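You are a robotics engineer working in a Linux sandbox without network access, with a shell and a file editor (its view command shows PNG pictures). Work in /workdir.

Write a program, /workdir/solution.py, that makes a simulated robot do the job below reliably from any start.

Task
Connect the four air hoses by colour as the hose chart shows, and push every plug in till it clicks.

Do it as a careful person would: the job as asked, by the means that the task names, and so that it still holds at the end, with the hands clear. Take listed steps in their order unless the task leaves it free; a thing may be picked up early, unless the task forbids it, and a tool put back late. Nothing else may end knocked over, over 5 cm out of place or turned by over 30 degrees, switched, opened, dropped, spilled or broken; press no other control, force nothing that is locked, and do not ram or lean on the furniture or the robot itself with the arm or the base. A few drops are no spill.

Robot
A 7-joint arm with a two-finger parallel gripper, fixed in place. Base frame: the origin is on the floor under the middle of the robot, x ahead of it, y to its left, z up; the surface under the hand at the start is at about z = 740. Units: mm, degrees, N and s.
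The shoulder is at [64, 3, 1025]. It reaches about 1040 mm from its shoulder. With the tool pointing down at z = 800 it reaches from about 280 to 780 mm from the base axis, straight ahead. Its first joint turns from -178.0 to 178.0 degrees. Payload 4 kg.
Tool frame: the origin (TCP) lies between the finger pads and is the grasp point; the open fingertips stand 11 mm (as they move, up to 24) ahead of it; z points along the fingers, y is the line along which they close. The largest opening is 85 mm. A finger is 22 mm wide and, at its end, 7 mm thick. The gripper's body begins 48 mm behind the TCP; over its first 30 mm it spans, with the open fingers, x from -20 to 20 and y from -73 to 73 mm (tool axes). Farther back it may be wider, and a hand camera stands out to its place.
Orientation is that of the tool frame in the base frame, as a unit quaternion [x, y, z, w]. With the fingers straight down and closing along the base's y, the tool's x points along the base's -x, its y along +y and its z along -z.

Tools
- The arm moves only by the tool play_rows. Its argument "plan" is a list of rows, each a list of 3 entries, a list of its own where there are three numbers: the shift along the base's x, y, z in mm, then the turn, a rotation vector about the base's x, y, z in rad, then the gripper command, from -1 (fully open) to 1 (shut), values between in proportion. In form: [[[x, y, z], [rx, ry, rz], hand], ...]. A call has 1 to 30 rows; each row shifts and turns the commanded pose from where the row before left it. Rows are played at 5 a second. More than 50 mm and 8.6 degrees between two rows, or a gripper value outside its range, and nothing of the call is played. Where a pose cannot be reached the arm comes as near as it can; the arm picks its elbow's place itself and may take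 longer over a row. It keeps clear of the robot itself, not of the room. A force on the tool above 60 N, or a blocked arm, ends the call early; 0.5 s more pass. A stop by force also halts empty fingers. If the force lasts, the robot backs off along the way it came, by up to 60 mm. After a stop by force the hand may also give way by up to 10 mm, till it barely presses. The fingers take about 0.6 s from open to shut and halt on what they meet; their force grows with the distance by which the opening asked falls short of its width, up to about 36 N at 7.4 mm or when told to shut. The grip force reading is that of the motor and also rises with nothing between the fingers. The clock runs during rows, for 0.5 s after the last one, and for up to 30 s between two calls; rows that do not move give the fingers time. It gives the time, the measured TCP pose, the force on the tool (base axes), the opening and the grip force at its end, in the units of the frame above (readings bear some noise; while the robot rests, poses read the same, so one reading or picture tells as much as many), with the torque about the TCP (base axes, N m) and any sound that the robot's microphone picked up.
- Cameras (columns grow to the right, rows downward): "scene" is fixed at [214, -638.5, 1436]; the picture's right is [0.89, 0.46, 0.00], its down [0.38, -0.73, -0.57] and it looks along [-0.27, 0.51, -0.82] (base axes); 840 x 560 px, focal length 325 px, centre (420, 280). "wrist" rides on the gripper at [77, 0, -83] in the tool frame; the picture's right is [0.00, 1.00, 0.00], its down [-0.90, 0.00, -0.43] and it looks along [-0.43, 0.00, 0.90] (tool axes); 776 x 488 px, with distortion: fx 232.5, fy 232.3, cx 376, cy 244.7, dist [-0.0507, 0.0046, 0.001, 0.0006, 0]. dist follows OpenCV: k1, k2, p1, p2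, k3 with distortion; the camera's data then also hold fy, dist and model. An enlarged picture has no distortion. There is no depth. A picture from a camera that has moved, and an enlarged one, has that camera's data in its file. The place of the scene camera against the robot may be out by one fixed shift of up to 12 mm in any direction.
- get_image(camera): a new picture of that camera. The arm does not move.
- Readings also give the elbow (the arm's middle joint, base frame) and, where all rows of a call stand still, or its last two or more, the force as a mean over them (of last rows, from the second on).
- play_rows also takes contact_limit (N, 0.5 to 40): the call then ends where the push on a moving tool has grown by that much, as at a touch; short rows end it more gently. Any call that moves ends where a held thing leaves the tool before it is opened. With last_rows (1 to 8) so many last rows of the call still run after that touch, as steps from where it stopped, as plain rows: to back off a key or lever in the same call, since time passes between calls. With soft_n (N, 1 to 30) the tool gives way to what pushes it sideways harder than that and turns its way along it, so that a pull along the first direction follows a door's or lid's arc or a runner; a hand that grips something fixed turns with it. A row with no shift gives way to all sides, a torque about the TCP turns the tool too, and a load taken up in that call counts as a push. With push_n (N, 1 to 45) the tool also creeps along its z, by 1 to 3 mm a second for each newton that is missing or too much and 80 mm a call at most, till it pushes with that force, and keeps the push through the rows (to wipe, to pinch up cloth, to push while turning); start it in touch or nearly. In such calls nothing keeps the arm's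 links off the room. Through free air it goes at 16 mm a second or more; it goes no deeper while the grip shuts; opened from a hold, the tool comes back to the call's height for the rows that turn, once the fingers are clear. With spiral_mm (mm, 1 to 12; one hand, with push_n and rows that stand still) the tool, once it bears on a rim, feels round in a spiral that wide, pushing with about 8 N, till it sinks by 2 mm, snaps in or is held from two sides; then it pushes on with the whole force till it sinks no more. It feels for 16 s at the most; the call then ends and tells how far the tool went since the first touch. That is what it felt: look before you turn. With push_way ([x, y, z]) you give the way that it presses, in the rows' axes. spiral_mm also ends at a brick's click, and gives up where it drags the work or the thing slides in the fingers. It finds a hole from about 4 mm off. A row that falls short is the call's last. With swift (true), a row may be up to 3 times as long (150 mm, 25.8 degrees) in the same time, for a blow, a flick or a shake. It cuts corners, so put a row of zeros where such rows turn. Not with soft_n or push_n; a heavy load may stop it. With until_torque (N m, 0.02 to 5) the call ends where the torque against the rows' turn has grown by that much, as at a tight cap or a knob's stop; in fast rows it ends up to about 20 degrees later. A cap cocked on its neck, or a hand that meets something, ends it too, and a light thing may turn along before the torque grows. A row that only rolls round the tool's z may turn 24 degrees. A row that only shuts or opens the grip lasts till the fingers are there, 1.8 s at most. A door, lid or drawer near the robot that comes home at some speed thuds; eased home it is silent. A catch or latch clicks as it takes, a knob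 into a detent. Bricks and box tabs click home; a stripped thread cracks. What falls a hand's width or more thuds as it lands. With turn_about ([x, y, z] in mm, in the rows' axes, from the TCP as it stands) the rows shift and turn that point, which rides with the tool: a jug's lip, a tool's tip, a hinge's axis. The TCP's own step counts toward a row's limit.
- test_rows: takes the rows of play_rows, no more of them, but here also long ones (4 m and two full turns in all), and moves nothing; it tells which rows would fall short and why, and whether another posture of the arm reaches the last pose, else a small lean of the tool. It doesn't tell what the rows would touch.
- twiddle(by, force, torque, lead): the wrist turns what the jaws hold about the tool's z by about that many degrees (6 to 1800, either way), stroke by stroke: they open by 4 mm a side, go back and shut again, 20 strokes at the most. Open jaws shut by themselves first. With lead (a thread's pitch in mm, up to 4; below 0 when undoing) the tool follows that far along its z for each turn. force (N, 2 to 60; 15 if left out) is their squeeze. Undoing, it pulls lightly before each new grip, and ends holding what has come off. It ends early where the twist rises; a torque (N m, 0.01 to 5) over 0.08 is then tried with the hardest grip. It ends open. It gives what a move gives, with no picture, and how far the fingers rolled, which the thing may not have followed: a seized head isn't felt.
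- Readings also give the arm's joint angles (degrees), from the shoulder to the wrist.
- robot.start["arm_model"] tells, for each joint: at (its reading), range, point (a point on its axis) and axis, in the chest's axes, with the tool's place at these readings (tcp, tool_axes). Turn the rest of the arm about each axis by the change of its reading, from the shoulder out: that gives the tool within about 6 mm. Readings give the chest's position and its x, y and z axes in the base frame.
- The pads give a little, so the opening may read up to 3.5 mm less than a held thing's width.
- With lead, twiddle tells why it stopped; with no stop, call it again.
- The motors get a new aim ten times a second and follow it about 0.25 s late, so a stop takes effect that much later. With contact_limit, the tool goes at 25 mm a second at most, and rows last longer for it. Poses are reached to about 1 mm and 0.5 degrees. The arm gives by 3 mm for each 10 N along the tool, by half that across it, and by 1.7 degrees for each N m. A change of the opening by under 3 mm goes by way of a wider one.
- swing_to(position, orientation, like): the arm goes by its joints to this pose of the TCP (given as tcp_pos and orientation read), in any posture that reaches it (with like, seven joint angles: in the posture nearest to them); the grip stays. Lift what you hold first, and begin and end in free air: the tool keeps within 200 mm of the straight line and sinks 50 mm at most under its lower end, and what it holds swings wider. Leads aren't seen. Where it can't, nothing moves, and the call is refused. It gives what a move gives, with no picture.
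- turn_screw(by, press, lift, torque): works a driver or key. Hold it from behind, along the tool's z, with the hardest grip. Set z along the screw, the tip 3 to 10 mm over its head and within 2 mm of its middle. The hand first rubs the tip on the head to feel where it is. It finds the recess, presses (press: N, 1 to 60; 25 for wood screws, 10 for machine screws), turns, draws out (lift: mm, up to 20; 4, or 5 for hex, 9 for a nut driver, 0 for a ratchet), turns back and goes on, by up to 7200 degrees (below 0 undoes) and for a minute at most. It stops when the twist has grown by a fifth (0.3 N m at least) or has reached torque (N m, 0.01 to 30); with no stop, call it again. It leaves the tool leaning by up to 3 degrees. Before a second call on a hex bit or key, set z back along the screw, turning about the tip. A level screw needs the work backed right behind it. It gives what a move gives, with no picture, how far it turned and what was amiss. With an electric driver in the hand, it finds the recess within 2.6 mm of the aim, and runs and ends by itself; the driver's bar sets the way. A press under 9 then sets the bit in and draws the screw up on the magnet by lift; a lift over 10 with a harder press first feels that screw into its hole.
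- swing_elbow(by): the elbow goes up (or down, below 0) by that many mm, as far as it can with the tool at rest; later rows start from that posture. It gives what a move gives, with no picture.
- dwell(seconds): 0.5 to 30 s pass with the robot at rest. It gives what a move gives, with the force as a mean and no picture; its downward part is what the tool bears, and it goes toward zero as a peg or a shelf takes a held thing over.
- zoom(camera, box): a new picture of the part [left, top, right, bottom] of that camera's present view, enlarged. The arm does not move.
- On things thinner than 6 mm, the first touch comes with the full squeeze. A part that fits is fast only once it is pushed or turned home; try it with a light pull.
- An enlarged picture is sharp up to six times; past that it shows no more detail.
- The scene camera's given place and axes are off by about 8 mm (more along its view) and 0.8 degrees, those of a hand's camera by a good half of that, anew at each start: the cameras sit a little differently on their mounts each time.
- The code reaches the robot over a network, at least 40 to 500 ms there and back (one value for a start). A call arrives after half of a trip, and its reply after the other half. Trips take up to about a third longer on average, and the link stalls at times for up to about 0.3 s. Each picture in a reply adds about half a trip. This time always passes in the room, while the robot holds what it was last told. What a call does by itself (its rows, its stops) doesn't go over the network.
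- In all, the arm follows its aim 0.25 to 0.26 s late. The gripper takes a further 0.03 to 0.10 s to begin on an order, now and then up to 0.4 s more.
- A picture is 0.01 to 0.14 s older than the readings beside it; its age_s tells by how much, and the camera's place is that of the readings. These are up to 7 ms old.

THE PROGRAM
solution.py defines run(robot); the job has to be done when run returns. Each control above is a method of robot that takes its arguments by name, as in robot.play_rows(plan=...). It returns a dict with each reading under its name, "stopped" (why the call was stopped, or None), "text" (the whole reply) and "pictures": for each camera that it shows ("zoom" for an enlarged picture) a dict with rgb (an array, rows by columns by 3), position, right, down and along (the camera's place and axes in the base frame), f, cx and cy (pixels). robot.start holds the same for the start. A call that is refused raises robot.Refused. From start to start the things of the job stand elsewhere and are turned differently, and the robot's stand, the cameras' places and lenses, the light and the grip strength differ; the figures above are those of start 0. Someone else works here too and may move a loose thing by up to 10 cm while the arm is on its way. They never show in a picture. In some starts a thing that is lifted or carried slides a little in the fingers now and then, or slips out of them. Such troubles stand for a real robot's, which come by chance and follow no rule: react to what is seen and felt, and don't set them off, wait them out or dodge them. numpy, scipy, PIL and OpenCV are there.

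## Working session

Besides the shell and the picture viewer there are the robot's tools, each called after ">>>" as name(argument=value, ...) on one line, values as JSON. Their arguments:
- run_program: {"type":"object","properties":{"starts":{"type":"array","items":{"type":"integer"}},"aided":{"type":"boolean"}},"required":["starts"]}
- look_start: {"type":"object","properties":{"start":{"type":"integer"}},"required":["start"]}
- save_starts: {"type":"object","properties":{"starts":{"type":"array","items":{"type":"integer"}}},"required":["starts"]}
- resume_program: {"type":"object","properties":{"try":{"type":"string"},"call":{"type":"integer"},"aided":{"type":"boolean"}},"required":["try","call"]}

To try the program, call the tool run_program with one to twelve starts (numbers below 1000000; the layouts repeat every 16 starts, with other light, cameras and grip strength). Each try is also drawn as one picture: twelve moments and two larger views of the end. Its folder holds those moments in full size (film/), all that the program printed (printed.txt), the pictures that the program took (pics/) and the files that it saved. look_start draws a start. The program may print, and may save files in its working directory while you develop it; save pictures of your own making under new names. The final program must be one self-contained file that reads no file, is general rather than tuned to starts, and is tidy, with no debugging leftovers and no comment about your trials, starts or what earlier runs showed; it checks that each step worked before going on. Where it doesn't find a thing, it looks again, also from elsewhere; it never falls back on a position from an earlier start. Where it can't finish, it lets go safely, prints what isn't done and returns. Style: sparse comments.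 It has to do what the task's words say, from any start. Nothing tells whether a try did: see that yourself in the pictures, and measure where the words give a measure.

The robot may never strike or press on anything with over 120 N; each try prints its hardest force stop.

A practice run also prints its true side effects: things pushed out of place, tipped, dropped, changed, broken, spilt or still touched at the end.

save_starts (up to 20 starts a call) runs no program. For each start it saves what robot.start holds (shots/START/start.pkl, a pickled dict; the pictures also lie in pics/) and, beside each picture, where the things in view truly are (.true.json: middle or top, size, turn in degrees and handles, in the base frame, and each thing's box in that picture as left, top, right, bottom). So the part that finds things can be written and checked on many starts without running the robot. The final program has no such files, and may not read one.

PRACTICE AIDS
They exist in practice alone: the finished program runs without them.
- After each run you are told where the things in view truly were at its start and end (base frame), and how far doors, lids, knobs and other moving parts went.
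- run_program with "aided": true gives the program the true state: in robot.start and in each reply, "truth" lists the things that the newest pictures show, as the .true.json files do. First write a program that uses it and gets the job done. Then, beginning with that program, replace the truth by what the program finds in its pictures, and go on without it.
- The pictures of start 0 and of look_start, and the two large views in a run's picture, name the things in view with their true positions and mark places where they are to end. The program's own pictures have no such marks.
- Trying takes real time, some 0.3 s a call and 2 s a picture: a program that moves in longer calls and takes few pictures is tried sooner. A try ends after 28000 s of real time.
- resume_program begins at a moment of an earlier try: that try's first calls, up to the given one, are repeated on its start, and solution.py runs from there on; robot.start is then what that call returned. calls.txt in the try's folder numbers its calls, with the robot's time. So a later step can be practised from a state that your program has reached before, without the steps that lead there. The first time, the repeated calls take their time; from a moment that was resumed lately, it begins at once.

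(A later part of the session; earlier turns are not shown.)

>>> run_program(starts=[0], aided=true)

```text
start 0: the program ran to its end; ended at 9 s after 10 calls; force stops 0; side effects: none; picture: runs/003_start0/film.png
truly, at the start (base frame, mm): blue air hose middle [580.0, -82.0, 743.0]; blue hose plug middle [516.0, -185.0, 747.0], turned 56.0 degrees; blue hose plug middle [558.0, -201.0, 747.0], turned 77.0 degrees; red air hose middle [586.0, -14.0, 744.0]; red hose plug middle [480.0, -72.0, 747.0], turned 113.0 degrees; red hose plug middle [509.0, -107.0, 747.0], turned -156.0 degrees; green air hose middle [99.0, -559.0, 743.0]; green hose plug middle [89.0, -439.0, 747.0], turned 92.0 degrees; green hose plug middle [133.0, -444.0, 747.0], turned 29.0 degrees; black air hose middle [150.0, -646.0, 752.0]; black hose plug middle [185.0, -531.0, 747.0], turned 160.0 degrees; black hose plug middle [217.0, -548.0, 747.0], turned 151.0 degrees
truly, at the end (base frame, mm): blue air hose middle [580.0, -82.0, 743.0]; blue hose plug middle [516.0, -185.0, 747.0], turned 56.0 degrees; blue hose plug middle [558.0, -201.0, 747.0], turned 77.0 degrees; red air hose middle [586.0, -14.0, 744.0]; red hose plug middle [480.0, -72.0, 747.0], turned 113.0 degrees; red hose plug middle [509.0, -107.0, 747.0], turned -156.0 degrees; green air hose middle [99.0, -559.0, 743.0]; green hose plug middle [89.0, -439.0, 747.0], turned 92.0 degrees; green hose plug middle [133.0, -444.0, 747.0], turned 29.0 degrees; black air hose middle [150.0, -646.0, 752.0]; black hose plug middle [185.0, -531.0, 747.0], turned 160.0 degrees; black hose plug middle [217.0, -548.0, 747.0], turned 151.0 degrees; hose chart middle [581.0, -562.0, 873.0], turned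 -121.0 degrees
hest axes', 'truth', 'pictures']
b taken 1.5042178630828857 {'wrist': {'position': array([ 276.5, -274.9,  965.9]), 'right': array([0.691 , 0.7228, 0.    ]), 'down': array([ 0.6528, -0.6239,  0.4296]), 'along': array([ 0.3106, -0.2968, -0.903 ]), 'f': 232.5, 'cx': 376.0, 'cy': 244.7, 'fy': 232.3, 'dist': array([-0.0507,  0.0046,  0.001 ,  0.0006,  0.    ]), 'model': 'radial', 'age_s': 0.111, 'rgb': (488, 776, 3)}}
b2 3.19 times; it has an f, cx and cy of its own 1.5512020587921143 {'zoom': {'position': array([ 276.5, -274.9,  966. ]), 'right': array([ 6.910e-01,  7.229e-01, -2.000e-04]), 'down': array([ 0.6529, -0.6238,  0.4298]), 'along': array([ 0.3106, -0.297 , -0.9029]), 'f': 742.1, 'cx': 388.2, 'cy': 308.6, 'age_s': 0.103, 'rgb': (487, 776, 3)}}
time_s: 7.9
tcp_pos: [520.4, -174.1, 818.4]
orientation: [0.373, 0.928, -0.001, -0.002]
contact_force: [-0.6, -0.4, 0.7]
wrist_torque: [-0.01, -0.03, 0.0]
width: 84.8
gripper_force: 0.0
joint angles: [119.3, -65.0, 104.5, 96.3, 65.8, 74.4, 107.2]
elbow: [256.8, -321.7, 1207.9]
joints allow a turn about the tool's z of: [330.0, -70.0]
chest position: [-0.0, 0.1, 1025.0]
chest axes: [[1.0, 0.0001, 0.0], [-0.0001, 1.0, 0.0], [0.0, 0.0, 1.0]] [] ['stopped', 'text', 'time_s', 'tcp_pos', 'orientation', 'contact_force', 'wrist_torque', 'width', 'gripper_force', 'joint angles', 'elbow', "joints allow a turn about the tool's z of", 'chest position', 'chest axes', 'truth', 'pictures']
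c taken 1.868044376373291 {'wrist': {'position': array([ 464.3, -121.4,  902.9]), 'right': array([6.911e-01, 7.228e-01, 2.000e-04]), 'down': array([ 0.6526, -0.6241,  0.4299]), 'along': array([ 0.3108, -0.297 , -0.9029]), 'f': 232.5, 'cx': 376.0, 'cy': 244.7, 'fy': 232.3, 'dist': array([-0.0507,  0.0046,  0.001 ,  0.0006,  0.    ]), 'model': 'radial', 'age_s': 0.119, 'rgb': (488, 776, 3)}}
c2 3.18 times; it has an f, cx and cy of its own 1.6845765113830566 {'zoom': {'position': array([ 464.1, -121.6,  903. ]), 'right': array([0.6911, 0.7228, 0.0009]), 'down': array([ 0.6523, -0.6242,  0.4301]), 'along': array([ 0.3114, -0.2967, -0.9028]), 'f': 739.3, 'cx': 388.4, 'cy': 374.0, 'age_s': 0.105, 'rgb': (487, 776, 3)}}
s 2.80 times; it has an f, cx and cy of its own 1.6772265434265137 {'zoom': {'position': array([ 214. , -638.5, 1436. ]), 'right': array([0.8859, 0.4638, 0.    ]), 'down': array([ 0.3801, -0.7259, -0.5732]), 'along': array([-0.2659,  0.5078, -0.8194]), 'f': 908.9, 'cx': -336.0, 'cy': 616.0, 'age_s': 0.115, 'rgb': (560, 840, 3)}}
```

```bash
cd /workdir; ls -R runs/003_start0; head -c 3000 runs/003_start0/printed.txt | tail -c 800; cat runs/003_start0/calls.txt | cut -c1-200; python3 -c "
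import pickle,cv2,numpy as np
o=pickle.load(open('runs/003_start0/out.pkl','rb'))
ims=[list(o[k]['pictures'].values())[0]['rgb'][:487,:,::-1] for k in ['a','a2','b','b2','c','c2']]
cv2.imwrite('dev/t.png',np.vstack([np.hstack(ims[i:i+2]) for i in (0,2,4)]))
cv2.imwrite('dev/t2.png',o['s']['pictures']['zoom']['rgb'][:,:,::-1])
print(o['a'].keys()); print([t for t in o['a']['truth'] if 'hose plug' not in t['name']] if isinstance(o['a']['truth'],list) else o['a']['truth'])
"
```

```text
runs/003_start0:
calls.txt
film
film.png
out.pkl
pics
printed.txt
solution.py

runs/003_start0/film:
00_0s.png
01_0s.png
02_0s.png
03_5s.png
04_5s.png
05_5s.png
06_5s.png
07_5s.png
08_5s.png
09_9s.png
10_9s.png
11_9s.png

runs/003_start0/pics:
000_scene.json
000_scene.png
000_wrist.json
000_wrist.png
002_wrist.json
002_wrist.png
003_zoom.json
003_zoom.png
005_wrist.json
005_wrist.png
007_zoom.json
007_zoom.png
009_wrist.json
009_wrist.png
010_zoom.json
010_zoom.png
011_zoom.json
011_zoom.png
l's z of: [360.0, -50.0]
chest position: [-0.0, 0.0, 1025.0]
chest axes: [[1.0, -0.0001, 0.0], [0.0001, 1.0, 0.0001], [0.0, -0.0001, 1.0]] [] ['stopped', 'text', 'time_s', 'tcp_pos', 'orientation', 'contact_force', 'wrist_torque', 'width', 'gripper_force', 'joint angles', 'elbow', "joints allow a turn about the tool's z of", 'chest position', 'chest axes', 'truth', 'pictures']
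a taken 1.7437944412231445 {'wrist': {'position': array([ 273. , -278.6, 1084.9]), 'right': array([6.920e-01, 7.219e-01, 4.000e-04]), 'down': array([ 0.6519, -0.6251,  0.4293]), 'along': array([ 0.3102, -0.2968, -0.9031]), 'f': 232.5, 'cx': 376.0, 'cy': 244.7, 'fy': 232.3, 'dist': array([-0.0507,  0.0046,  0.001 ,  0.0006,  0.    ]), 'model': 'radial', 'age_s': 0.094, 'rgb': (488, 776, 3)}}
a2 1.52 times; it has an f1 2.5 s play_rows
2 2.8 s get_image
3 3.1 s zoom
4 4.9 s play_rows
5 5.2 s get_image
6 5.6 s zoom
7 7.9 s play_rows
8 8.2 s get_image
9 8.5 s zoom
10 8.9 s zoom
dict_keys(['stopped', 'text', 'taken', 'truth', 'pictures'])
[{'name': 'blue air hose', 'centre': [580.0, -82.0, 743.0], 'corners': [[590.0, -1.0, 742.0], [524.0, -165.0, 747.0], [566.0, -181.0, 747.0], [620.0, -9.0, 742.0]], 'top_z': 747.0}, {'name': 'red air hose', 'centre': [586.0, -14.0, 744.0], 'corners': [[496.0, -59.0, 747.0], [525.0, -93.0, 747.0], [661.0, 21.0, 744.0], [635.0, 48.0, 742.0]], 'top_z': 747.0}, {'name': 'green air hose', 'centre': [99.0, -559.0, 743.0], 'corners': [[86.0, -460.0, 747.0], [72.0, -636.0, 742.0], [108.0, -639.0, 742.0], [131.0, -465.0, 747.0]], 'top_z': 747.0}, {'name': 'black air hose', 'centre': [150.0, -646.0, 752.0], 'corners': [[178.0, -551.0, 747.0], [106.0, -714.0, 771.0], [125.0, -723.0, 751.0], [207.0, -566.0, 747.0]], 'top_z': 775.0}, {'name': 'hose chart', 'centre': [581.0, -562.0, 873.0], 'size': [420.0, 193.0, 265.0], 'yaw': -121.0, 'tilt': 0, 'foot_top_z': [740.0, 1005.0]}]
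```

View /workdir/dev/t.png

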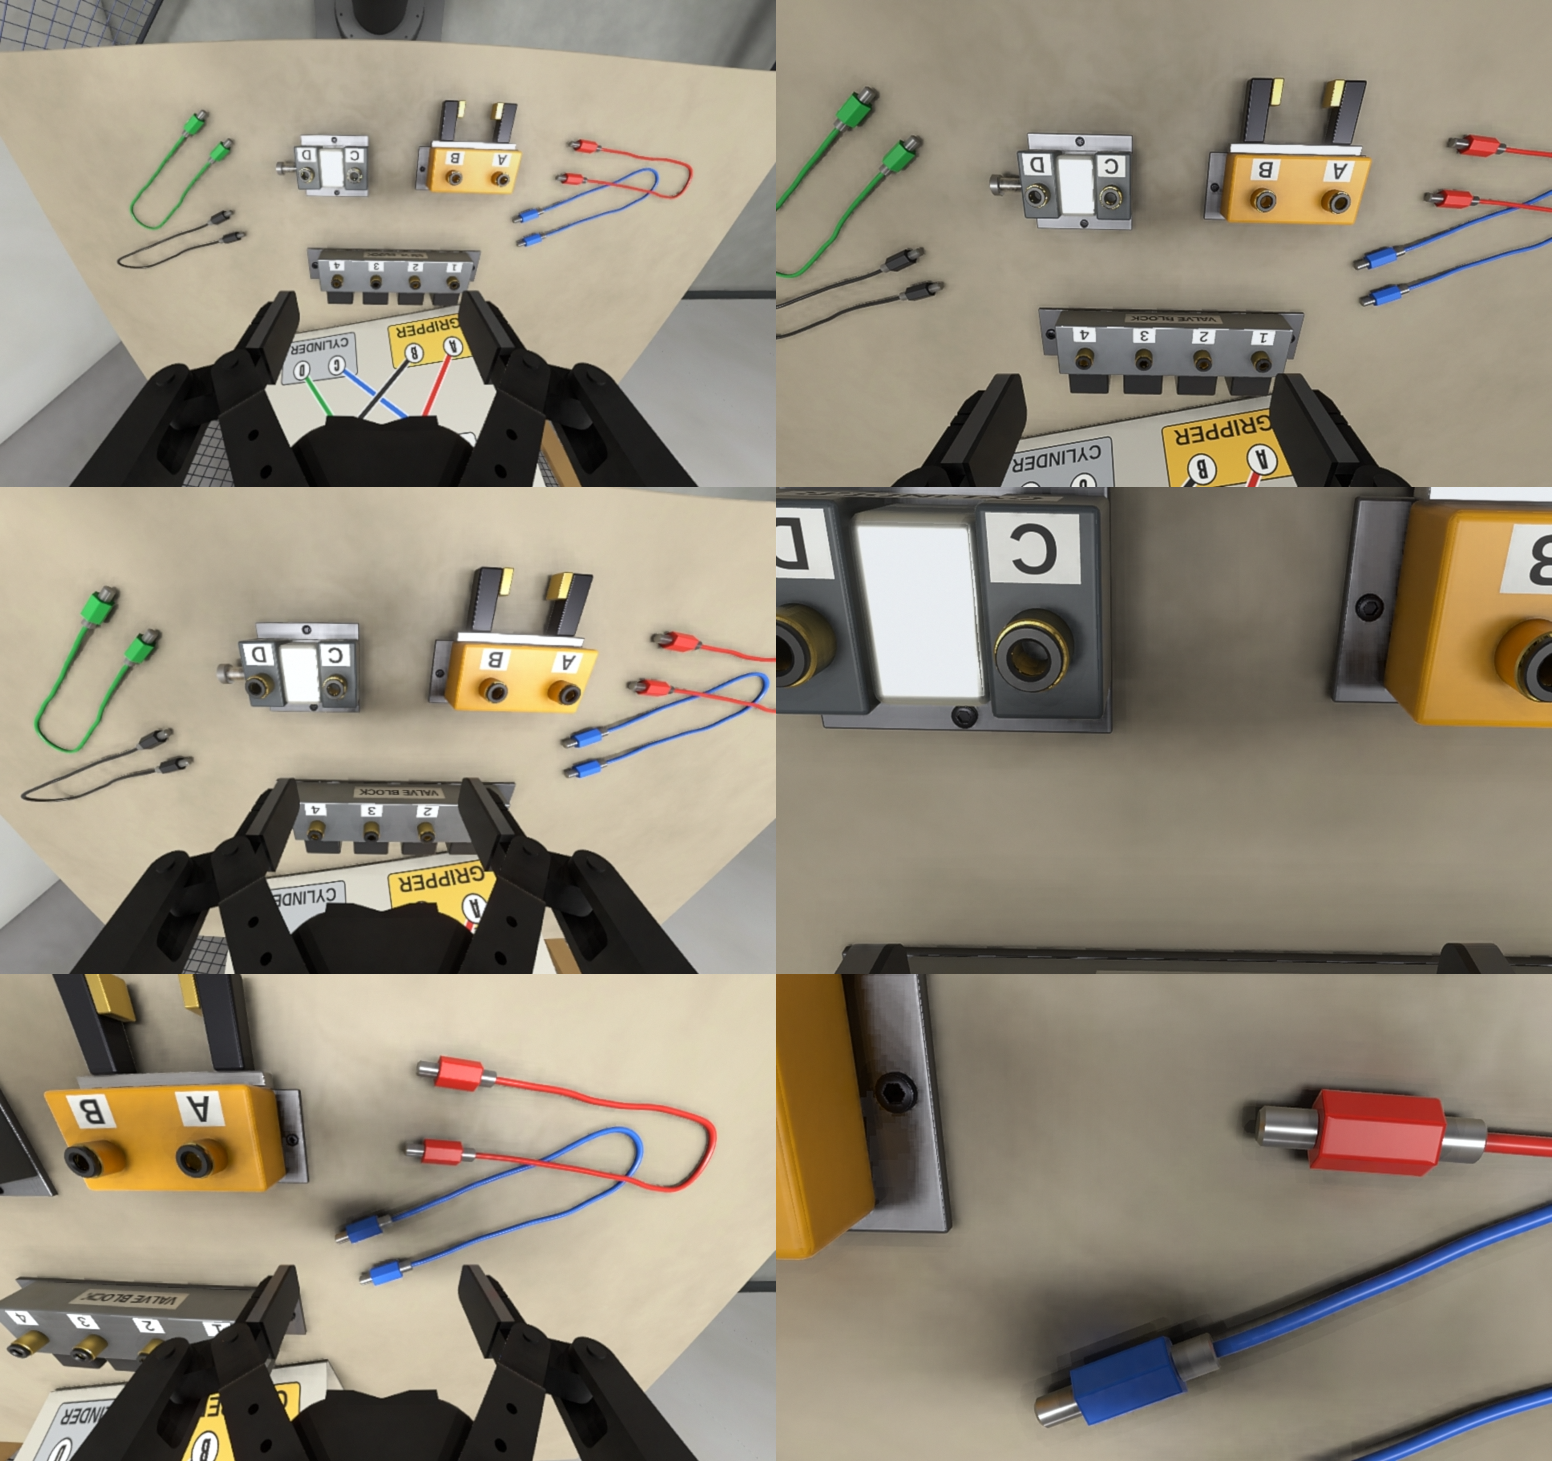

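```bash
cd /workdir; grep -E "tcp_pos|orientation|joint angles" runs/003_start0/printed.txt; cat > dev/geo.py <<'E'
import numpy as np, cv2, pickle
def KD(p):
    K=np.array([[p['f'],0,p['cx']],[0,p.get('fy',p['f']),p['cy']],[0,0,1.]])
    return K,np.array(p.get('dist',np.zeros(5)),float)
def ray(p,uv):
    K,D=KD(p)
    n=cv2.undistortPoints(np.array(uv,float).reshape(-1,1,2),K,D).reshape(-1,2)
    d=n[:,:1]*p['right']+n[:,1:]*p['down']+p['along']
    return d/np.linalg.norm(d,axis=1,keepdims=True)
def tri(obs):
    A=np.zeros((3,3));b=np.zeros(3)
    for p,uv in obs:
        d=ray(p,uv)[0];M=np.eye(3)-np.outer(d,d);A+=M;b+=M@p['position']
    X=np.linalg.solve(A,b)
    return X,[np.linalg.norm(np.cross(ray(p,uv)[0],X-p['position'])) for p,uv in obs]
def proj(p,X):
    K,D=KD(p);X=np.array(X,float).reshape(-1,3)-p['position']
    c=X@np.array([p['right'],p['down'],p['along']]).T
    return cv2.projectPoints(c,np.zeros(3),np.zeros(3),K,D)[0].reshape(-1,2)
def onz(p,uv,z):
    d=ray(p,uv);return p['position']+d*((z-p['position'][2])/d[:,2:])
E
python3 -c "
import sys;sys.path.insert(0,'dev')
from geo import *
np.set_printoptions(precision=1,suppress=True)
o=pickle.load(open('runs/003_start0/out.pkl','rb'))
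P={k:list(v['pictures'].values())[0] for k,v in o.items()}
print('A',tri([(P['a2'],(1338-776,203)),(P['b'],(570,694-487)),(P['c'],(196,1159-974))]))
print('B',tri([(P['a2'],(1266-776,203)),(P['b'],(496,693-487)),(P['c'],(82,1161-974))]))
print('C',tri([(P['a2'],(1111-776,198)),(P['b2'],(1029-776,655-487))]))
print('D',tri([(P['a2'],(1036-776,197)),(P['b'],(257,688-487))]))
print('4',tri([(P['a2'],(1083-776,361)),(P['b'],(314,834-487)),(P['c'],(19,1350-974))]))
print('3',tri([(P['a2'],(1144-776,362)),(P['b'],(371,836-487)),(P['c'],(82,1354-974))]))
print('Alabel',tri([(P['a2'],(1338-776,171)),(P['b'],(569,661-487)),(P['c'],(198,1110-974))]))
print('4label',tri([(P['a2'],(1084-776,335)),(P['c'],(47,1319-974))]))
print(onz(P['c2'],[(1258-776,1127-974),(1320-776,1127-974),(1444-776,1137-974),(1486-776,1143-974)],747))
print(onz(P['b2'],[(994-776,655-487),(1064-776,655-487),(1010-776,655-487),(1048-776,655-487)],790))
import json
for s in range(16):
    t=json.load(open(f'shots/{s}/pics/000_scene.true.json'))['things']
    print(s,[(x['name'][:3],int(np.hypot(*x['centre'][:2])),int(np.degrees(np.arctan2(x['centre'][1],x['centre'][0]))),int(x['centre'][2])) for x in t if 'plug' in x['name'] or 'chart' in x['name']])
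"

```

```text
tcp_pos: [328.8, -332.4, 1000.2]
orientation: [0.373, 0.928, -0.001, 0.0]
joint angles: [80.3, -51.8, 83.3, 94.1, 51.4, 92.7, 138.5]
chest axes: [[1.0, -0.0001, 0.0], [0.0001, 1.0, 0.0001], [0.0, -0.0001, 1.0]] [] ['stopped', 'text', 'time_s', 'tcp_pos', 'orientation', 'contact_force', 'wrist_torque', 'width', 'gripper_force', 'joint angles', 'elbow', "joints allow a turn about the tool's z of", 'chest position', 'chest axes', 'truth', 'pictures']
tcp_pos: [332.9, -327.5, 881.5]
orientation: [0.373, 0.928, 0.0, 0.0]
joint angles: [82.4, -60.1, 92.5, 106.1, 61.5, 80.0, 130.9]
chest axes: [[1.0, 0.0, 0.0], [0.0, 1.0, 0.0], [0.0, 0.0, 1.0]] [] ['stopped', 'text', 'time_s', 'tcp_pos', 'orientation', 'contact_force', 'wrist_torque', 'width', 'gripper_force', 'joint angles', 'elbow', "joints allow a turn about the tool's z of", 'chest position', 'chest axes', 'truth', 'pictures']
tcp_pos: [520.4, -174.1, 818.4]
orientation: [0.373, 0.928, -0.001, -0.002]
joint angles: [119.3, -65.0, 104.5, 96.3, 65.8, 74.4, 107.2]
chest axes: [[1.0, 0.0001, 0.0], [-0.0001, 1.0, 0.0], [0.0, 0.0, 1.0]] [] ['stopped', 'text', 'time_s', 'tcp_pos', 'orientation', 'contact_force', 'wrist_torque', 'width', 'gripper_force', 'joint angles', 'elbow', "joints allow a turn about the tool's z of", 'chest position', 'chest axes', 'truth', 'pictures']
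A (array([ 418.2, -198.5,  792. ]), [np.float64(0.9135616661210754), np.float64(0.8818404167383492), np.float64(0.6033152369412537)])
B (array([ 376.1, -241.7,  793.6]), [np.float64(0.3503726081228551), np.float64(0.3877562845681803), np.float64(0.18350613120829687)])
C (array([ 287.1, -328.5,  796.1]), [np.float64(0.1023650072704411), np.float64(0.1023650072705386)])
D (array([ 245.6, -372.2,  792.5]), [np.float64(0.3354860035433514), np.float64(0.33548600354340613)])
4 (array([ 378.8, -463.9,  791.9]), [np.float64(1.0995684345154069), np.float64(0.7122123510646899), np.float64(1.7830595354133738)])
3 (array([ 421.7, -420.6,  792.1]), [np.float64(1.1646949036388377), np.float64(0.3318768949491024), np.float64(1.1847443817596377)])
Alabel (array([ 401.4, -182.7,  780.7]), [np.float64(0.8692019624370246), np.float64(1.3631047254065967), np.float64(1.7364023715942374)])
4label (array([ 369.8, -456.9,  766. ]), [np.float64(4.207352522901369), np.float64(4.207352522901386)])
[[ 494.9 -124.4  747. ]
 [ 503.7 -115.2  747. ]
 [ 522.9  -98.   747. ]
 [ 529.9  -92.5  747. ]]
[[ 281.6 -336.5  790. ]
 [ 293.2 -324.3  790. ]
 [ 284.2 -333.7  790. ]
 [ 290.6 -327.1  790. ]]
0 [('blu', 548, -19, 747), ('blu', 593, -19, 747), ('red', 485, -8, 747), ('red', 520, -11, 747), ('gre', 447, -78, 747), ('gre', 463, -73, 747), ('bla', 562, -70, 747), ('bla', 589, -68, 747)]
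1 [('blu', 571, -41, 747), ('blu', 614, -42, 747), ('red', 555, -33, 747), ('red', 588, -32, 747), ('gre', 652, -67, 747), ('gre', 678, -64, 747), ('bla', 669, -74, 747), ('bla', 715, -74, 747)]
2 [('blu', 608, -29, 747), ('blu', 640, -32, 747), ('red', 482, -30, 747), ('red', 525, -32, 747), ('gre', 461, -76, 747), ('gre', 489, -72, 747), ('bla', 647, -67, 747), ('bla', 687, -65, 747), ('hos', 860, -47, 873)]
3 [('blu', 693, -30, 747), ('blu', 731, -32, 747), ('red', 570, -29, 747), ('red', 613, -31, 747), ('gre', 654, -78, 747), ('gre', 699, -78, 747), ('bla', 536, -70, 747), ('bla', 581, -70, 747)]
4 [('blu', 689, -34, 747), ('blu', 723, -36, 747), ('red', 536, -34, 747), ('red', 571, -37, 747), ('gre', 599, -86, 747), ('gre', 637, -84, 747), ('bla', 614, -73, 747), ('bla', 636, -69, 747)]
5 [('blu', 563, 14, 747), ('blu', 608, 14, 747), ('red', 405, 15, 747), ('red', 441, 11, 747), ('gre', 520, -35, 747), ('gre', 522, -29, 747), ('bla', 572, -39, 747), ('bla', 613, -35, 747), ('hos', 767, -17, 873)]
6 [('blu', 647, -30, 747), ('blu', 686, -32, 747), ('red', 466, -23, 747), ('red', 511, -23, 747), ('gre', 557, -77, 747), ('gre', 601, -77, 747), ('bla', 662, -69, 747), ('bla', 698, -66, 747)]
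7 [('blu', 642, -20, 747), ('blu', 673, -23, 747), ('red', 398, -12, 747), ('red', 423, -17, 747), ('gre', 475, -78, 747), ('gre', 516, -76, 747), ('bla', 601, -67, 747), ('bla', 635, -64, 747)]
8 [('blu', 629, -28, 747), ('blu', 673, -27, 747), ('red', 556, -11, 747), ('red', 582, -15, 747), ('gre', 517, -68, 747), ('gre', 562, -68, 747), ('bla', 651, -65, 747), ('bla', 696, -65, 747)]
9 [('blu', 628, -18, 747), ('blu', 671, -19, 747), ('red', 579, -25, 747), ('red', 624, -25, 747), ('gre', 464, -72, 747), ('gre', 509, -72, 747), ('bla', 635, -67, 747), ('bla', 679, -66, 747)]
10 [('blu', 759, -25, 747), ('blu', 794, -27, 747), ('red', 625, -18, 747), ('red', 668, -20, 747), ('gre', 494, -57, 747), ('gre', 539, -56, 747), ('bla', 705, -58, 747), ('bla', 745, -57, 747)]
11 [('blu', 661, -20, 747), ('blu', 704, -21, 747), ('red', 595, -14, 747), ('red', 639, -15, 747), ('gre', 515, -60, 747), ('gre', 559, -61, 747), ('bla', 652, -61, 747), ('bla', 695, -62, 747)]
12 [('blu', 819, -19, 747), ('blu', 860, -20, 747), ('red', 685, -12, 747), ('red', 728, -13, 747), ('gre', 496, -61, 747), ('gre', 533, -58, 747), ('bla', 723, -60, 747), ('bla', 767, -59, 747)]
13 [('blu', 742, -24, 747), ('blu', 778, -26, 747), ('red', 474, -19, 747), ('red', 511, -22, 747), ('gre', 504, -76, 747), ('gre', 548, -74, 747), ('bla', 701, -61, 747), ('bla', 744, -60, 747)]
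14 [('blu', 799, -30, 747), ('blu', 829, -32, 747), ('red', 641, -18, 747), ('red', 662, -22, 747), ('gre', 555, -70, 747), ('gre', 600, -70, 747), ('bla', 681, -65, 747), ('bla', 715, -62, 747)]
15 [('blu', 662, -26, 747), ('blu', 692, -29, 747), ('red', 485, -22, 747), ('red', 529, -23, 747), ('gre', 569, -67, 747), ('gre', 594, -63, 747), ('bla', 753, -61, 747), ('bla', 797, -61, 747)]
```

```bash
cd /workdir; cat > dev/base.py <<'E'
import numpy as np, pickle, time
from scipy.spatial.transform import Rotation as Rot
np.set_printoptions(precision=2,suppress=True,linewidth=200)
def frame(z,x):
    z=np.array(z,float);z/=np.linalg.norm(z);x=np.array(x,float);x-=z*(x@z);x/=np.linalg.norm(x)
    return np.column_stack([x,np.cross(z,x),z])
class A:
    def __init__(s,robot):
        s.rb=robot;s.r=robot.start;s.g=-1;s.out={}
        s.cp=np.array(s.r['tcp_pos'],float);s.cR=Rot.from_quat(s.r['orientation'])
    def show(s,tag=''):
        r=s.r
        print(tag,'t',r['time_s'],'err',np.array(r['tcp_pos'])-s.cp,np.degrees((Rot.from_quat(r['orientation'])*s.cR.inv()).as_rotvec()),'p',r['tcp_pos'],'F',r['contact_force'],'T',r['wrist_torque'],'w',r['width'],r['gripper_force'],'q',r['joint angles'],r['stopped'],{k:v for k,v in r.items() if k not in('stopped', 'text', 'time_s', 'tcp_pos', 'orientation', 'contact_force', 'wrist_torque', 'width', 'gripper_force', 'joint angles', 'elbow', "joints allow a turn about the tool's z of", 'chest position', 'chest axes', 'truth', 'pictures')})
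    def go(s,p,R=None,g=None,step=40,hold=0,tag='',**kw):
        if g is not None:s.g=g
        R=s.cR if R is None else Rot.from_matrix(R)
        d=np.array(p)-s.cp; w=(R*s.cR.inv()).as_rotvec()
        n=int(max(np.linalg.norm(d)/step,np.linalg.norm(w)/0.14))+1
        rows=[[list(d/n),list(w/n),s.g]]*n+[[[0,0,0],[0,0,0],s.g]]*hold
        for i in range(0,len(rows),30):
            s.r=s.rb.play_rows(plan=rows[i:i+30],**kw)
        s.cp=np.array(p,float);s.cR=R
        s.show(tag)
    def snap(s,name,box=None,cam='wrist'):
        r=s.rb.get_image(camera=cam) if box is None else s.rb.zoom(camera=cam,box=[int(b) for b in box])
        s.out[name]=list(r['pictures'].values())[0]
        s.out[name]['tcp']=s.r['tcp_pos'];s.out[name]['quat']=s.r['orientation'];s.out[name]['truth']=r.get('truth')
        pickle.dump(s.out,open('out.pkl','wb'))
        return s.out[name]
    def zoom_at(s,name,X,half,cam='scene'):
        p=s.rb.start['pictures'][cam] if cam=='scene' else None
        c=(np.array(X)-p['position'])@np.array([p['right'],p['down'],p['along']]).T
        u,v=c[:2]/c[2]*p['f']+[p['cx'],p['cy']]
        return s.snap(name,[u-half*1.5,v-half,u+half*1.5,v+half],cam)
E
cat dev/base.py > solution.py; cat >> solution.py <<'E'
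def run(robot):
    a=A(robot)
    sc=robot.start['pictures']['scene']
    p=np.array([400,-330,1000.])
    view=p+[0,0,90]-sc['position'];view/=np.linalg.norm(view)
    print(view)
    # side view: tool y along the view
    z=np.array([0,0,-1.]);z-=view*(z@view)
    x=np.cross(view,z)
    if x[0]>0:x=-x
    R=frame(z,x)
    print(robot.test_rows(plan=[[list(p-a.cp),list((Rot.from_matrix(R)*a.cR.inv()).as_rotvec()),-1]]))
    print(robot.test_rows(plan=[[[300,0,0],[0,0,0],-1],[[300,0,0],[0,0,0],-1],[[-600,0,0],[0,0,2.5],-1]]))
    a.go(p,R,g=-1+2*(85-16)/85)
    for i in range(3): a.go(a.cp,hold=2)
    a.zoom_at('side',p-R[:,2]*90,100)
    a.snap('w16')
    a.go(p,R@Rot.from_rotvec([0,0,np.pi/2]).as_matrix())
    a.go(a.cp,hold=2)
    a.zoom_at('front',p-R[:,2]*90,100)
    a.go([330,-400,900],frame([0,0,-1],[-1,0,0]))
    a.go(a.cp,hold=2)
    for d in ([1,0,0],[1,0,0],[0,0.5,0],[0,0.5,0],[-3,0,0],[0,0,-1]):
        a.go(a.cp+d)
    a.go([330,-400,1000])
    a.go([420,-80,1000],frame([0,0,-1],[-1,0,0]))
    a.go([420,-80,790])
    for w in (85,60,40,30,20,14,0):
        a.go(a.cp,g=1-2*w/85,hold=3,tag=f'w{w}')
    a.go(a.cp,g=1-2*16/85,hold=3)
    a.go([420,-80,750],step=4,contact_limit=4,tag='touch')
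    print(a.r['text'])
    a.go(a.cp,hold=2,tag='rest')
    a.go(a.cp+[0,0,10],hold=2,tag='up')
E
```

```text
(no output)
```

>>> run_program(starts=[4])

```text
start 4: the program crashed; ended at 8 s after 7 calls; force stops 0; side effects: none; picture: runs/004_start4/film.png
truly, at the start (base frame, mm): blue air hose middle [690.0, -382.0, 743.0]; blue hose plug middle [570.0, -388.0, 747.0], turned 14.0 degrees; blue hose plug middle [580.0, -432.0, 747.0], turned 14.0 degrees; red air hose middle [561.0, -297.0, 743.0]; red hose plug middle [441.0, -306.0, 747.0], turned 41.0 degrees; red hose plug middle [453.0, -349.0, 747.0], turned 13.0 degrees; green air hose middle [-41.0, -688.0, 743.0]; green hose plug middle [39.0, -598.0, 747.0], turned 36.0 degrees; green hose plug middle [66.0, -634.0, 747.0], turned 3.0 degrees; black air hose middle [175.0, -708.0, 743.0]; black hose plug middle [177.0, -588.0, 747.0], turned 76.0 degrees; black hose plug middle [221.0, -597.0, 747.0], turned 44.0 degrees
truly, at the end (base frame, mm): blue air hose middle [690.0, -382.0, 743.0]; blue hose plug middle [570.0, -388.0, 747.0], turned 14.0 degrees; blue hose plug middle [580.0, -432.0, 747.0], turned 14.0 degrees; red air hose middle [561.0, -297.0, 743.0]; red hose plug middle [441.0, -306.0, 747.0], turned 41.0 degrees; red hose plug middle [453.0, -349.0, 747.0], turned 13.0 degrees; green air hose middle [-41.0, -688.0, 743.0]; green hose plug middle [39.0, -598.0, 747.0], turned 36.0 degrees; green hose plug middle [66.0, -634.0, 747.0], turned 3.0 degrees; black air hose middle [175.0, -708.0, 743.0]; black hose plug middle [177.0, -588.0, 747.0], turned 76.0 degrees; black hose plug middle [221.0, -597.0, 747.0], turned 44.0 degrees
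[ 0.59  0.55 -0.59]
{'stopped': None, 'text': 'every row is in reach', 'every row is in reach': '', 'pictures': {}}
{'stopped': None, 'text': 'would fall short: row 2, 3 (row 2: joint 4 at its end (1 is at the shoulder); short by 238.0 mm and 0.0 degrees; another posture of the arm reaches the last pose)', 'would fall short': 'row 2, 3 (row 2: joint 4 at its end (1 is at the shoulder); short by 238.0 mm and 0.0 degrees; another posture of the arm reaches the last pose)', 'pictures': {}}
 t 3.1 err [1.  0.4 0.2] [ 0.02 -0.03  0.02] p [401.0, -329.6, 1000.2] F [-0.1, 0.2, 1.1] T [0.03, 0.03, -0.02] w 15.8 0.0 q [12.5, 47.9, 71.2, 82.6, -8.8, 75.6, -175.0] None {}
 t 4.5 err [0.9 0.3 0.1] [ 0.12 -0.07  0.01] p [400.9, -329.7, 1000.1] F [-0.1, 1.0, 0.8] T [-0.02, 0.0, 0.0] w 15.8 0.1 q [12.5, 47.7, 71.0, 82.7, -8.7, 75.6, -175.1] None {'mean force': [-0.03, -0.09, 0.11]}
 t 5.8 err [0.8 0.3 0. ] [ 0.12 -0.07  0.01] p [400.8, -329.7, 1000.0] F [-0.6, -0.2, -0.1] T [-0.01, 0.0, 0.02] w 15.8 0.1 q [12.5, 47.8, 71.0, 82.7, -8.7, 75.6, -175.1] None {'mean force': [0.07, -0.11, -0.19]}
 t 7.2 err [0.8 0.3 0.1] [ 0.12 -0.07  0.01] p [400.8, -329.7, 1000.1] F [0.6, -0.2, -0.3] T [-0.04, -0.02, 0.03] w 15.8 0.0 q [12.5, 47.8, 71.0, 82.7, -8.7, 75.6, -175.1] None {'mean force': [0.06, -0.17, 0.06]}
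Traceback (most recent call last):
  File "solution.py", line 50, in run
    a.zoom_at('side',p-R[:,2]*90,100)
    ~~~~~~~~~^^^^^^^^^^^^^^^^^^^^^^^^
  File "solution.py", line 34, in zoom_at
    return s.snap(name,[u-half*1.5,v-half,u+half*1.5,v+half],cam)
           ~~~~~~^^^^^^^^^^^^^^^^^^^^^^^^^^^^^^^^^^^^^^^^^^^^^^^^
  File "solution.py", line 25, in snap
    r=s.rb.get_image(camera=cam) if box is None else s.rb.zoom(camera=cam,box=[int(b) for b in box])
                                                     ~~~~~~~~~^^^^^^^^^^^^^^^^^^^^^^^^^^^^^^^^^^^^^^
Refused: -77 is not a number from 0 to 840
```

```bash
cd /workdir; python3 - <<'E'
for f in ('dev/base.py','solution.py'):
    s=open(f).read()
    s=s.replace("return s.snap(name,[u-half*1.5,v-half,u+half*1.5,v+half],cam)","u=np.clip(u,half*1.5,840-half*1.5);v=np.clip(v,half,560-half)\n        return s.snap(name,[u-half*1.5,v-half,u+half*1.5,v+half],cam)")
    s=s.replace("p=np.array([400,-330,1000.])","p=np.array([330,-480,950.])")
    open(f,'w').write(s)
E
```

```text
(no output)
```

>>> run_program(starts=[4], aided=true)

```text
start 4: the program ran to its end; ended at 51 s after 33 calls; force stops 0; side effects: none; picture: runs/005_start4/film.png
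truly, at the start (base frame, mm): blue air hose middle [690.0, -382.0, 743.0]; blue hose plug middle [570.0, -388.0, 747.0], turned 14.0 degrees; blue hose plug middle [580.0, -432.0, 747.0], turned 14.0 degrees; red air hose middle [561.0, -297.0, 743.0]; red hose plug middle [441.0, -306.0, 747.0], turned 41.0 degrees; red hose plug middle [453.0, -349.0, 747.0], turned 13.0 degrees; green air hose middle [-41.0, -688.0, 743.0]; green hose plug middle [39.0, -598.0, 747.0], turned 36.0 degrees; green hose plug middle [66.0, -634.0, 747.0], turned 3.0 degrees; black air hose middle [175.0, -708.0, 743.0]; black hose plug middle [177.0, -588.0, 747.0], turned 76.0 degrees; black hose plug middle [221.0, -597.0, 747.0], turned 44.0 degrees
truly, at the end (base frame, mm): blue air hose middle [690.0, -382.0, 743.0]; blue hose plug middle [570.0, -388.0, 747.0], turned 14.0 degrees; blue hose plug middle [580.0, -432.0, 747.0], turned 14.0 degrees; red air hose middle [561.0, -297.0, 743.0]; red hose plug middle [441.0, -306.0, 747.0], turned 41.0 degrees; red hose plug middle [453.0, -349.0, 747.0], turned 13.0 degrees; green air hose middle [-41.0, -688.0, 743.0]; green hose plug middle [39.0, -598.0, 747.0], turned 36.0 degrees; green hose plug middle [66.0, -634.0, 747.0], turned 3.0 degrees; black air hose middle [175.0, -708.0, 743.0]; black hose plug middle [177.0, -588.0, 747.0], turned 76.0 degrees; black hose plug middle [221.0, -597.0, 747.0], turned 44.0 degrees
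 [0.2, -0.9, 0.4] T [-0.02, 0.01, -0.02] w 30.6 0.1 q [36.5, 71.7, 91.8, 122.7, -73.6, 81.7, -42.3] None {'mean force': [-0.01, -0.02, 0.22]}
w20 t 39.9 err [-1.9  0.5  0.1] [-0.12  0.   52.46] p [418.1, -79.5, 790.1] F [-0.1, 0.3, 0.1] T [-0.02, -0.01, 0.01] w 20.5 0.0 q [36.5, 71.7, 91.8, 122.7, -73.6, 81.7, -42.3] None {'mean force': [-0.02, 0.02, 0.04]}
w14 t 41.7 err [-1.9  0.5  0.1] [-0.12  0.   52.46] p [418.1, -79.5, 790.1] F [-0.3, -0.3, -0.1] T [-0.01, 0.02, 0.0] w 14.5 0.1 q [36.5, 71.7, 91.8, 122.7, -73.6, 81.7, -42.3] None {'mean force': [-0.05, 0.07, 0.31]}
w0 t 43.5 err [-1.9  0.5  0.1] [-0.12  0.   52.46] p [418.1, -79.5, 790.1] F [-0.1, 0.0, 0.3] T [0.01, 0.01, 0.02] w 0.3 19.4 q [36.5, 71.7, 91.8, 122.7, -73.6, 81.7, -42.3] None {'mean force': [0.03, -0.11, 0.12]}
 t 45.2 err [-1.9  0.5  0.1] [-0.12  0.   52.46] p [418.1, -79.5, 790.1] F [0.3, -0.5, -0.1] T [-0.02, 0.0, 0.0] w 16.0 0.1 q [36.5, 71.7, 91.8, 122.7, -73.6, 81.7, -42.3] None {'mean force': [-0.18, 0.16, 0.06]}
touch t 47.8 err [-0.3  0.3 14. ] [ 0.    0.   52.46] p [419.7, -79.7, 764.0] F [0.1, 0.2, 1.1] T [0.02, 0.03, 0.04] w 16.0 0.1 q [35.7, 74.0, 88.3, 123.1, -77.4, 79.9, -41.5] stopped in row 9: the force on the tool changed by as much as was asked; the commanded pose now lies on the row's line, as far along as the tool got {'stopped in row 9': "the force on the tool changed by as much as was asked; the commanded pose now lies on the row's line, as far along as the tool got"}
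time_s: 47.8
tcp_pos: [419.7, -79.7, 764.0]
orientation: [-0.442, 0.897, 0.0, 0.0]
contact_force: [0.1, 0.2, 1.1]
wrist_torque: [0.02, 0.03, 0.04]
width: 16.0
gripper_force: 0.1
joint angles: [35.7, 74.0, 88.3, 123.1, -77.4, 79.9, -41.5]
elbow: [398.2, 227.1, 1135.0]
joints allow a turn about the tool's z of: [130.0, -360.0]
chest position: [0.1, 0.1, 1024.8]
chest axes: [[1.0, 0.0, 0.0], [0.0, 1.0, 0.0], [0.0, 0.0, 1.0]]
stopped in row 9: the force on the tool changed by as much as was asked; the commanded pose now lies on the row's line, as far along as the tool got
rest t 49.1 err [-0.2  0.4 14. ] [-0.12  0.   52.46] p [419.8, -79.6, 764.0] F [-0.3, -0.4, 0.6] T [-0.02, 0.05, -0.02] w 16.0 0.1 q [35.7, 74.0, 88.3, 123.1, -77.4, 79.9, -41.5] None {'mean force': [-0.08, -0.08, 0.33]}
up t 50.5 err [-0.5  0.3 14. ] [ 0.   -0.12 52.46] p [419.5, -79.7, 774.0] F [-0.4, 0.1, -0.2] T [0.05, -0.03, -0.01] w 16.0 0.1 q [36.0, 72.8, 89.3, 123.0, -75.9, 80.2, -41.9] None {'mean force': [-0.29, 0.05, 0.03]}
```

```bash
cd /workdir; sed -n 4,24p runs/005_start4/printed.txt | cut -c1-420 | sed 's/F \[.*T \[[^]]*\]//'; python3 - <<'E'
import sys;sys.path.insert(0,'dev')
from geo import *
from scipy.spatial.transform import Rotation as Rot
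o=pickle.load(open('runs/005_start4/out.pkl','rb'))
ims=[]
for k in ('side','front'):
    p=o[k];R=Rot.from_quat(p['quat']).as_matrix();t=np.array(p['tcp'])
    a=R[:,0] if k=='side' else R[:,1]
    us,vs=np.meshgrid(np.arange(-130,130,1/3),np.arange(-230,40,1/3))
    X=t+us[...,None]*a+vs[...,None]*R[:,2]
    uv=proj(p,X.reshape(-1,3)).reshape(*us.shape,2).astype(np.float32)
    im=cv2.remap(p['rgb'][:,:,::-1],uv[...,0],uv[...,1],cv2.INTER_CUBIC)
    im=(255*(im/255.)**0.6).astype(np.uint8)
    for u in range(-120,130,20):
        cv2.line(im,((u+130)*3,0),((u+130)*3,810),(0,255,0) if u else (0,0,255),1);cv2.putText(im,str(u),((u+130)*3,12),0,.4,(0,0,255))
    for v in range(-220,40,20):
        cv2.line(im,(0,(v+230)*3),(780,(v+230)*3),(0,255,0) if v else (0,0,255),1);cv2.putText(im,str(v),(0,(v+230)*3),0,.4,(0,0,255))
    ims.append(im)
cv2.imwrite('dev/t.png',np.hstack(ims))
E
```

```text
 t 3.4 err [0.3 0.4 0.6] [-0.09  0.14 -0.19] p [330.3, -479.6, 950.6]  w 15.8 0.0 q [-6.5, 66.2, 73.9, 72.4, -11.1, 73.4, -175.3] None {}
 t 4.7 err [-0.1  0.8  0.3] [-0.07  0.07 -0.  ] p [329.9, -479.2, 950.3]  w 15.8 0.1 q [-6.4, 66.0, 73.7, 72.6, -11.0, 73.2, -175.3] None {'mean force': [-0.03, -0.09, 0.11]}
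 t 6.0 err [-0.1  0.8  0.2] [ 0.07  0.11 -0.07] p [329.9, -479.2, 950.2]  w 15.8 0.1 q [-6.4, 66.0, 73.7, 72.6, -11.0, 73.2, -175.3] None {'mean force': [0.07, -0.11, -0.19]}
 t 7.4 err [-0.1  0.8  0.3] [ 0.07  0.11 -0.07] p [329.9, -479.2, 950.3]  w 15.8 0.0 q [-6.4, 66.0, 73.7, 72.6, -11.0, 73.2, -175.3] None {'mean force': [0.06, -0.17, 0.06]}
 t 10.7 err [ 0.2  0.4 -0.3] [34.31 21.63 33.39] p [330.2, -479.6, 949.7]  w 15.8 0.0 q [-21.9, 105.1, 155.0, 72.1, -81.3, 117.4, -175.3] None {'out of reach, approached as far as the arm can': 'row 6 (row 6: joint 6, 7 at its end (1 is at the shoulder); short by 1.0 mm and 8.0 degrees)'}
 t 12.0 err [0.  0.4 0. ] [34.31 21.63 33.39] p [330.0, -479.6, 950.0]  w 15.8 0.1 q [-21.9, 105.1, 154.9, 72.1, -81.2, 117.4, -175.3] None {'mean force': [-0.13, -0.05, -0.15]}
 t 17.0 err [-1.6  0.1  1.1] [-0.12 -0.12 52.36] p [328.4, -399.9, 901.1]  w 15.8 0.0 q [-14.0, 68.1, 99.6, 93.8, -67.5, 97.5, -16.4] None {}
 t 18.4 err [-1.5 -0.3  0.6] [ 0.    0.   52.46] p [328.5, -400.3, 900.6]  w 15.8 0.1 q [-14.0, 68.2, 99.6, 93.8, -67.5, 97.5, -16.4] None {'mean force': [-0.12, -0.48, -0.18]}
 t 19.4 err [-1.3  0.8  0.7] [ 0.    0.   52.46] p [329.7, -399.2, 900.7]  w 15.8 0.2 q [-13.8, 68.2, 99.6, 93.8, -67.5, 97.5, -16.5] None {}
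 t 20.4 err [-1.1  0.4  0.8] [ 0.    0.   52.46] p [330.9, -399.6, 900.8]  w 15.8 0.1 q [-13.8, 68.2, 99.5, 93.5, -67.5, 97.5, -16.8] None {}
 t 21.4 err [0.3 0.6 0.6] [ 0.    0.   52.46] p [332.3, -398.9, 900.6]  w 15.8 0.1 q [-13.7, 68.2, 99.5, 93.5, -67.5, 97.5, -17.0] None {}
 t 22.3 err [-0.9  0.4  0.7] [-0.12  0.   52.46] p [331.1, -398.6, 900.7]  w 15.8 0.0 q [-13.7, 68.2, 99.5, 93.7, -67.5, 97.4, -16.8] None {}
 t 23.3 err [-0.4  0.8  0.7] [-0.12  0.   52.46] p [328.6, -398.2, 900.7]  w 15.8 0.0 q [-13.7, 68.1, 99.5, 94.1, -67.3, 97.3, -16.3] None {}
 t 24.4 err [0.  0.7 0.3] [ 0.    0.   52.46] p [329.0, -398.3, 899.3]  w 15.8 0.1 q [-13.7, 68.2, 99.4, 94.2, -67.4, 97.2, -16.4] None {}
 t 25.8 err [-2.2 -0.2  1.7] [-0.12  0.   52.46] p [327.8, -400.2, 1001.7]  w 15.8 0.1 q [-14.1, 55.1, 98.1, 83.6, -55.8, 100.3, -24.1] None {}
 t 28.5 err [ 0.  -0.5 -0.6] [-0.12  0.   52.46] p [420.0, -80.5, 999.4]  w 15.8 0.1 q [41.6, 53.9, 112.1, 104.5, -49.2, 98.3, -54.1] None {}
 t 30.5 err [-1.7  0.4  0.3] [ 0.12  0.   52.46] p [418.3, -79.6, 790.3]  w 15.8 0.1 q [36.5, 71.7, 91.9, 122.5, -73.4, 81.8, -42.4] None {}
w85 t 32.6 err [-1.9  0.5  0.1] [-0.12  0.   52.46] p [418.1, -79.5, 790.1]  w 85.4 0.0 q [36.5, 71.7, 91.8, 122.7, -73.6, 81.7, -42.3] None {'mean force': [0.14, 0.0, -0.19]}
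w60 t 34.6 err [-1.9  0.5  0.1] [-0.12  0.   52.46] p [418.1, -79.5, 790.1]  w 60.6 0.0 q [36.5, 71.7, 91.8, 122.7, -73.6, 81.7, -42.3] None {'mean force': [0.1, 0.14, 0.01]}
w40 t 36.4 err [-1.9  0.5  0.1] [-0.12  0.   52.46] p [418.1, -79.5, 790.1]  w 40.3 0.2 q [36.5, 71.7, 91.8, 122.7, -73.6, 81.7, -42.3] None {'mean force': [0.0, 0.12, -0.09]}
w30 t 38.2 err [-1.9  0.5  0.1] [-0.12  0.   52.46] p [418.1, -79.5, 790.1]  w 30.6 0.1 q [36.5, 71.7, 91.8, 122.7, -73.6, 81.7, -42.3] None {'mean force': [-0.01, -0.02, 0.22]}
```

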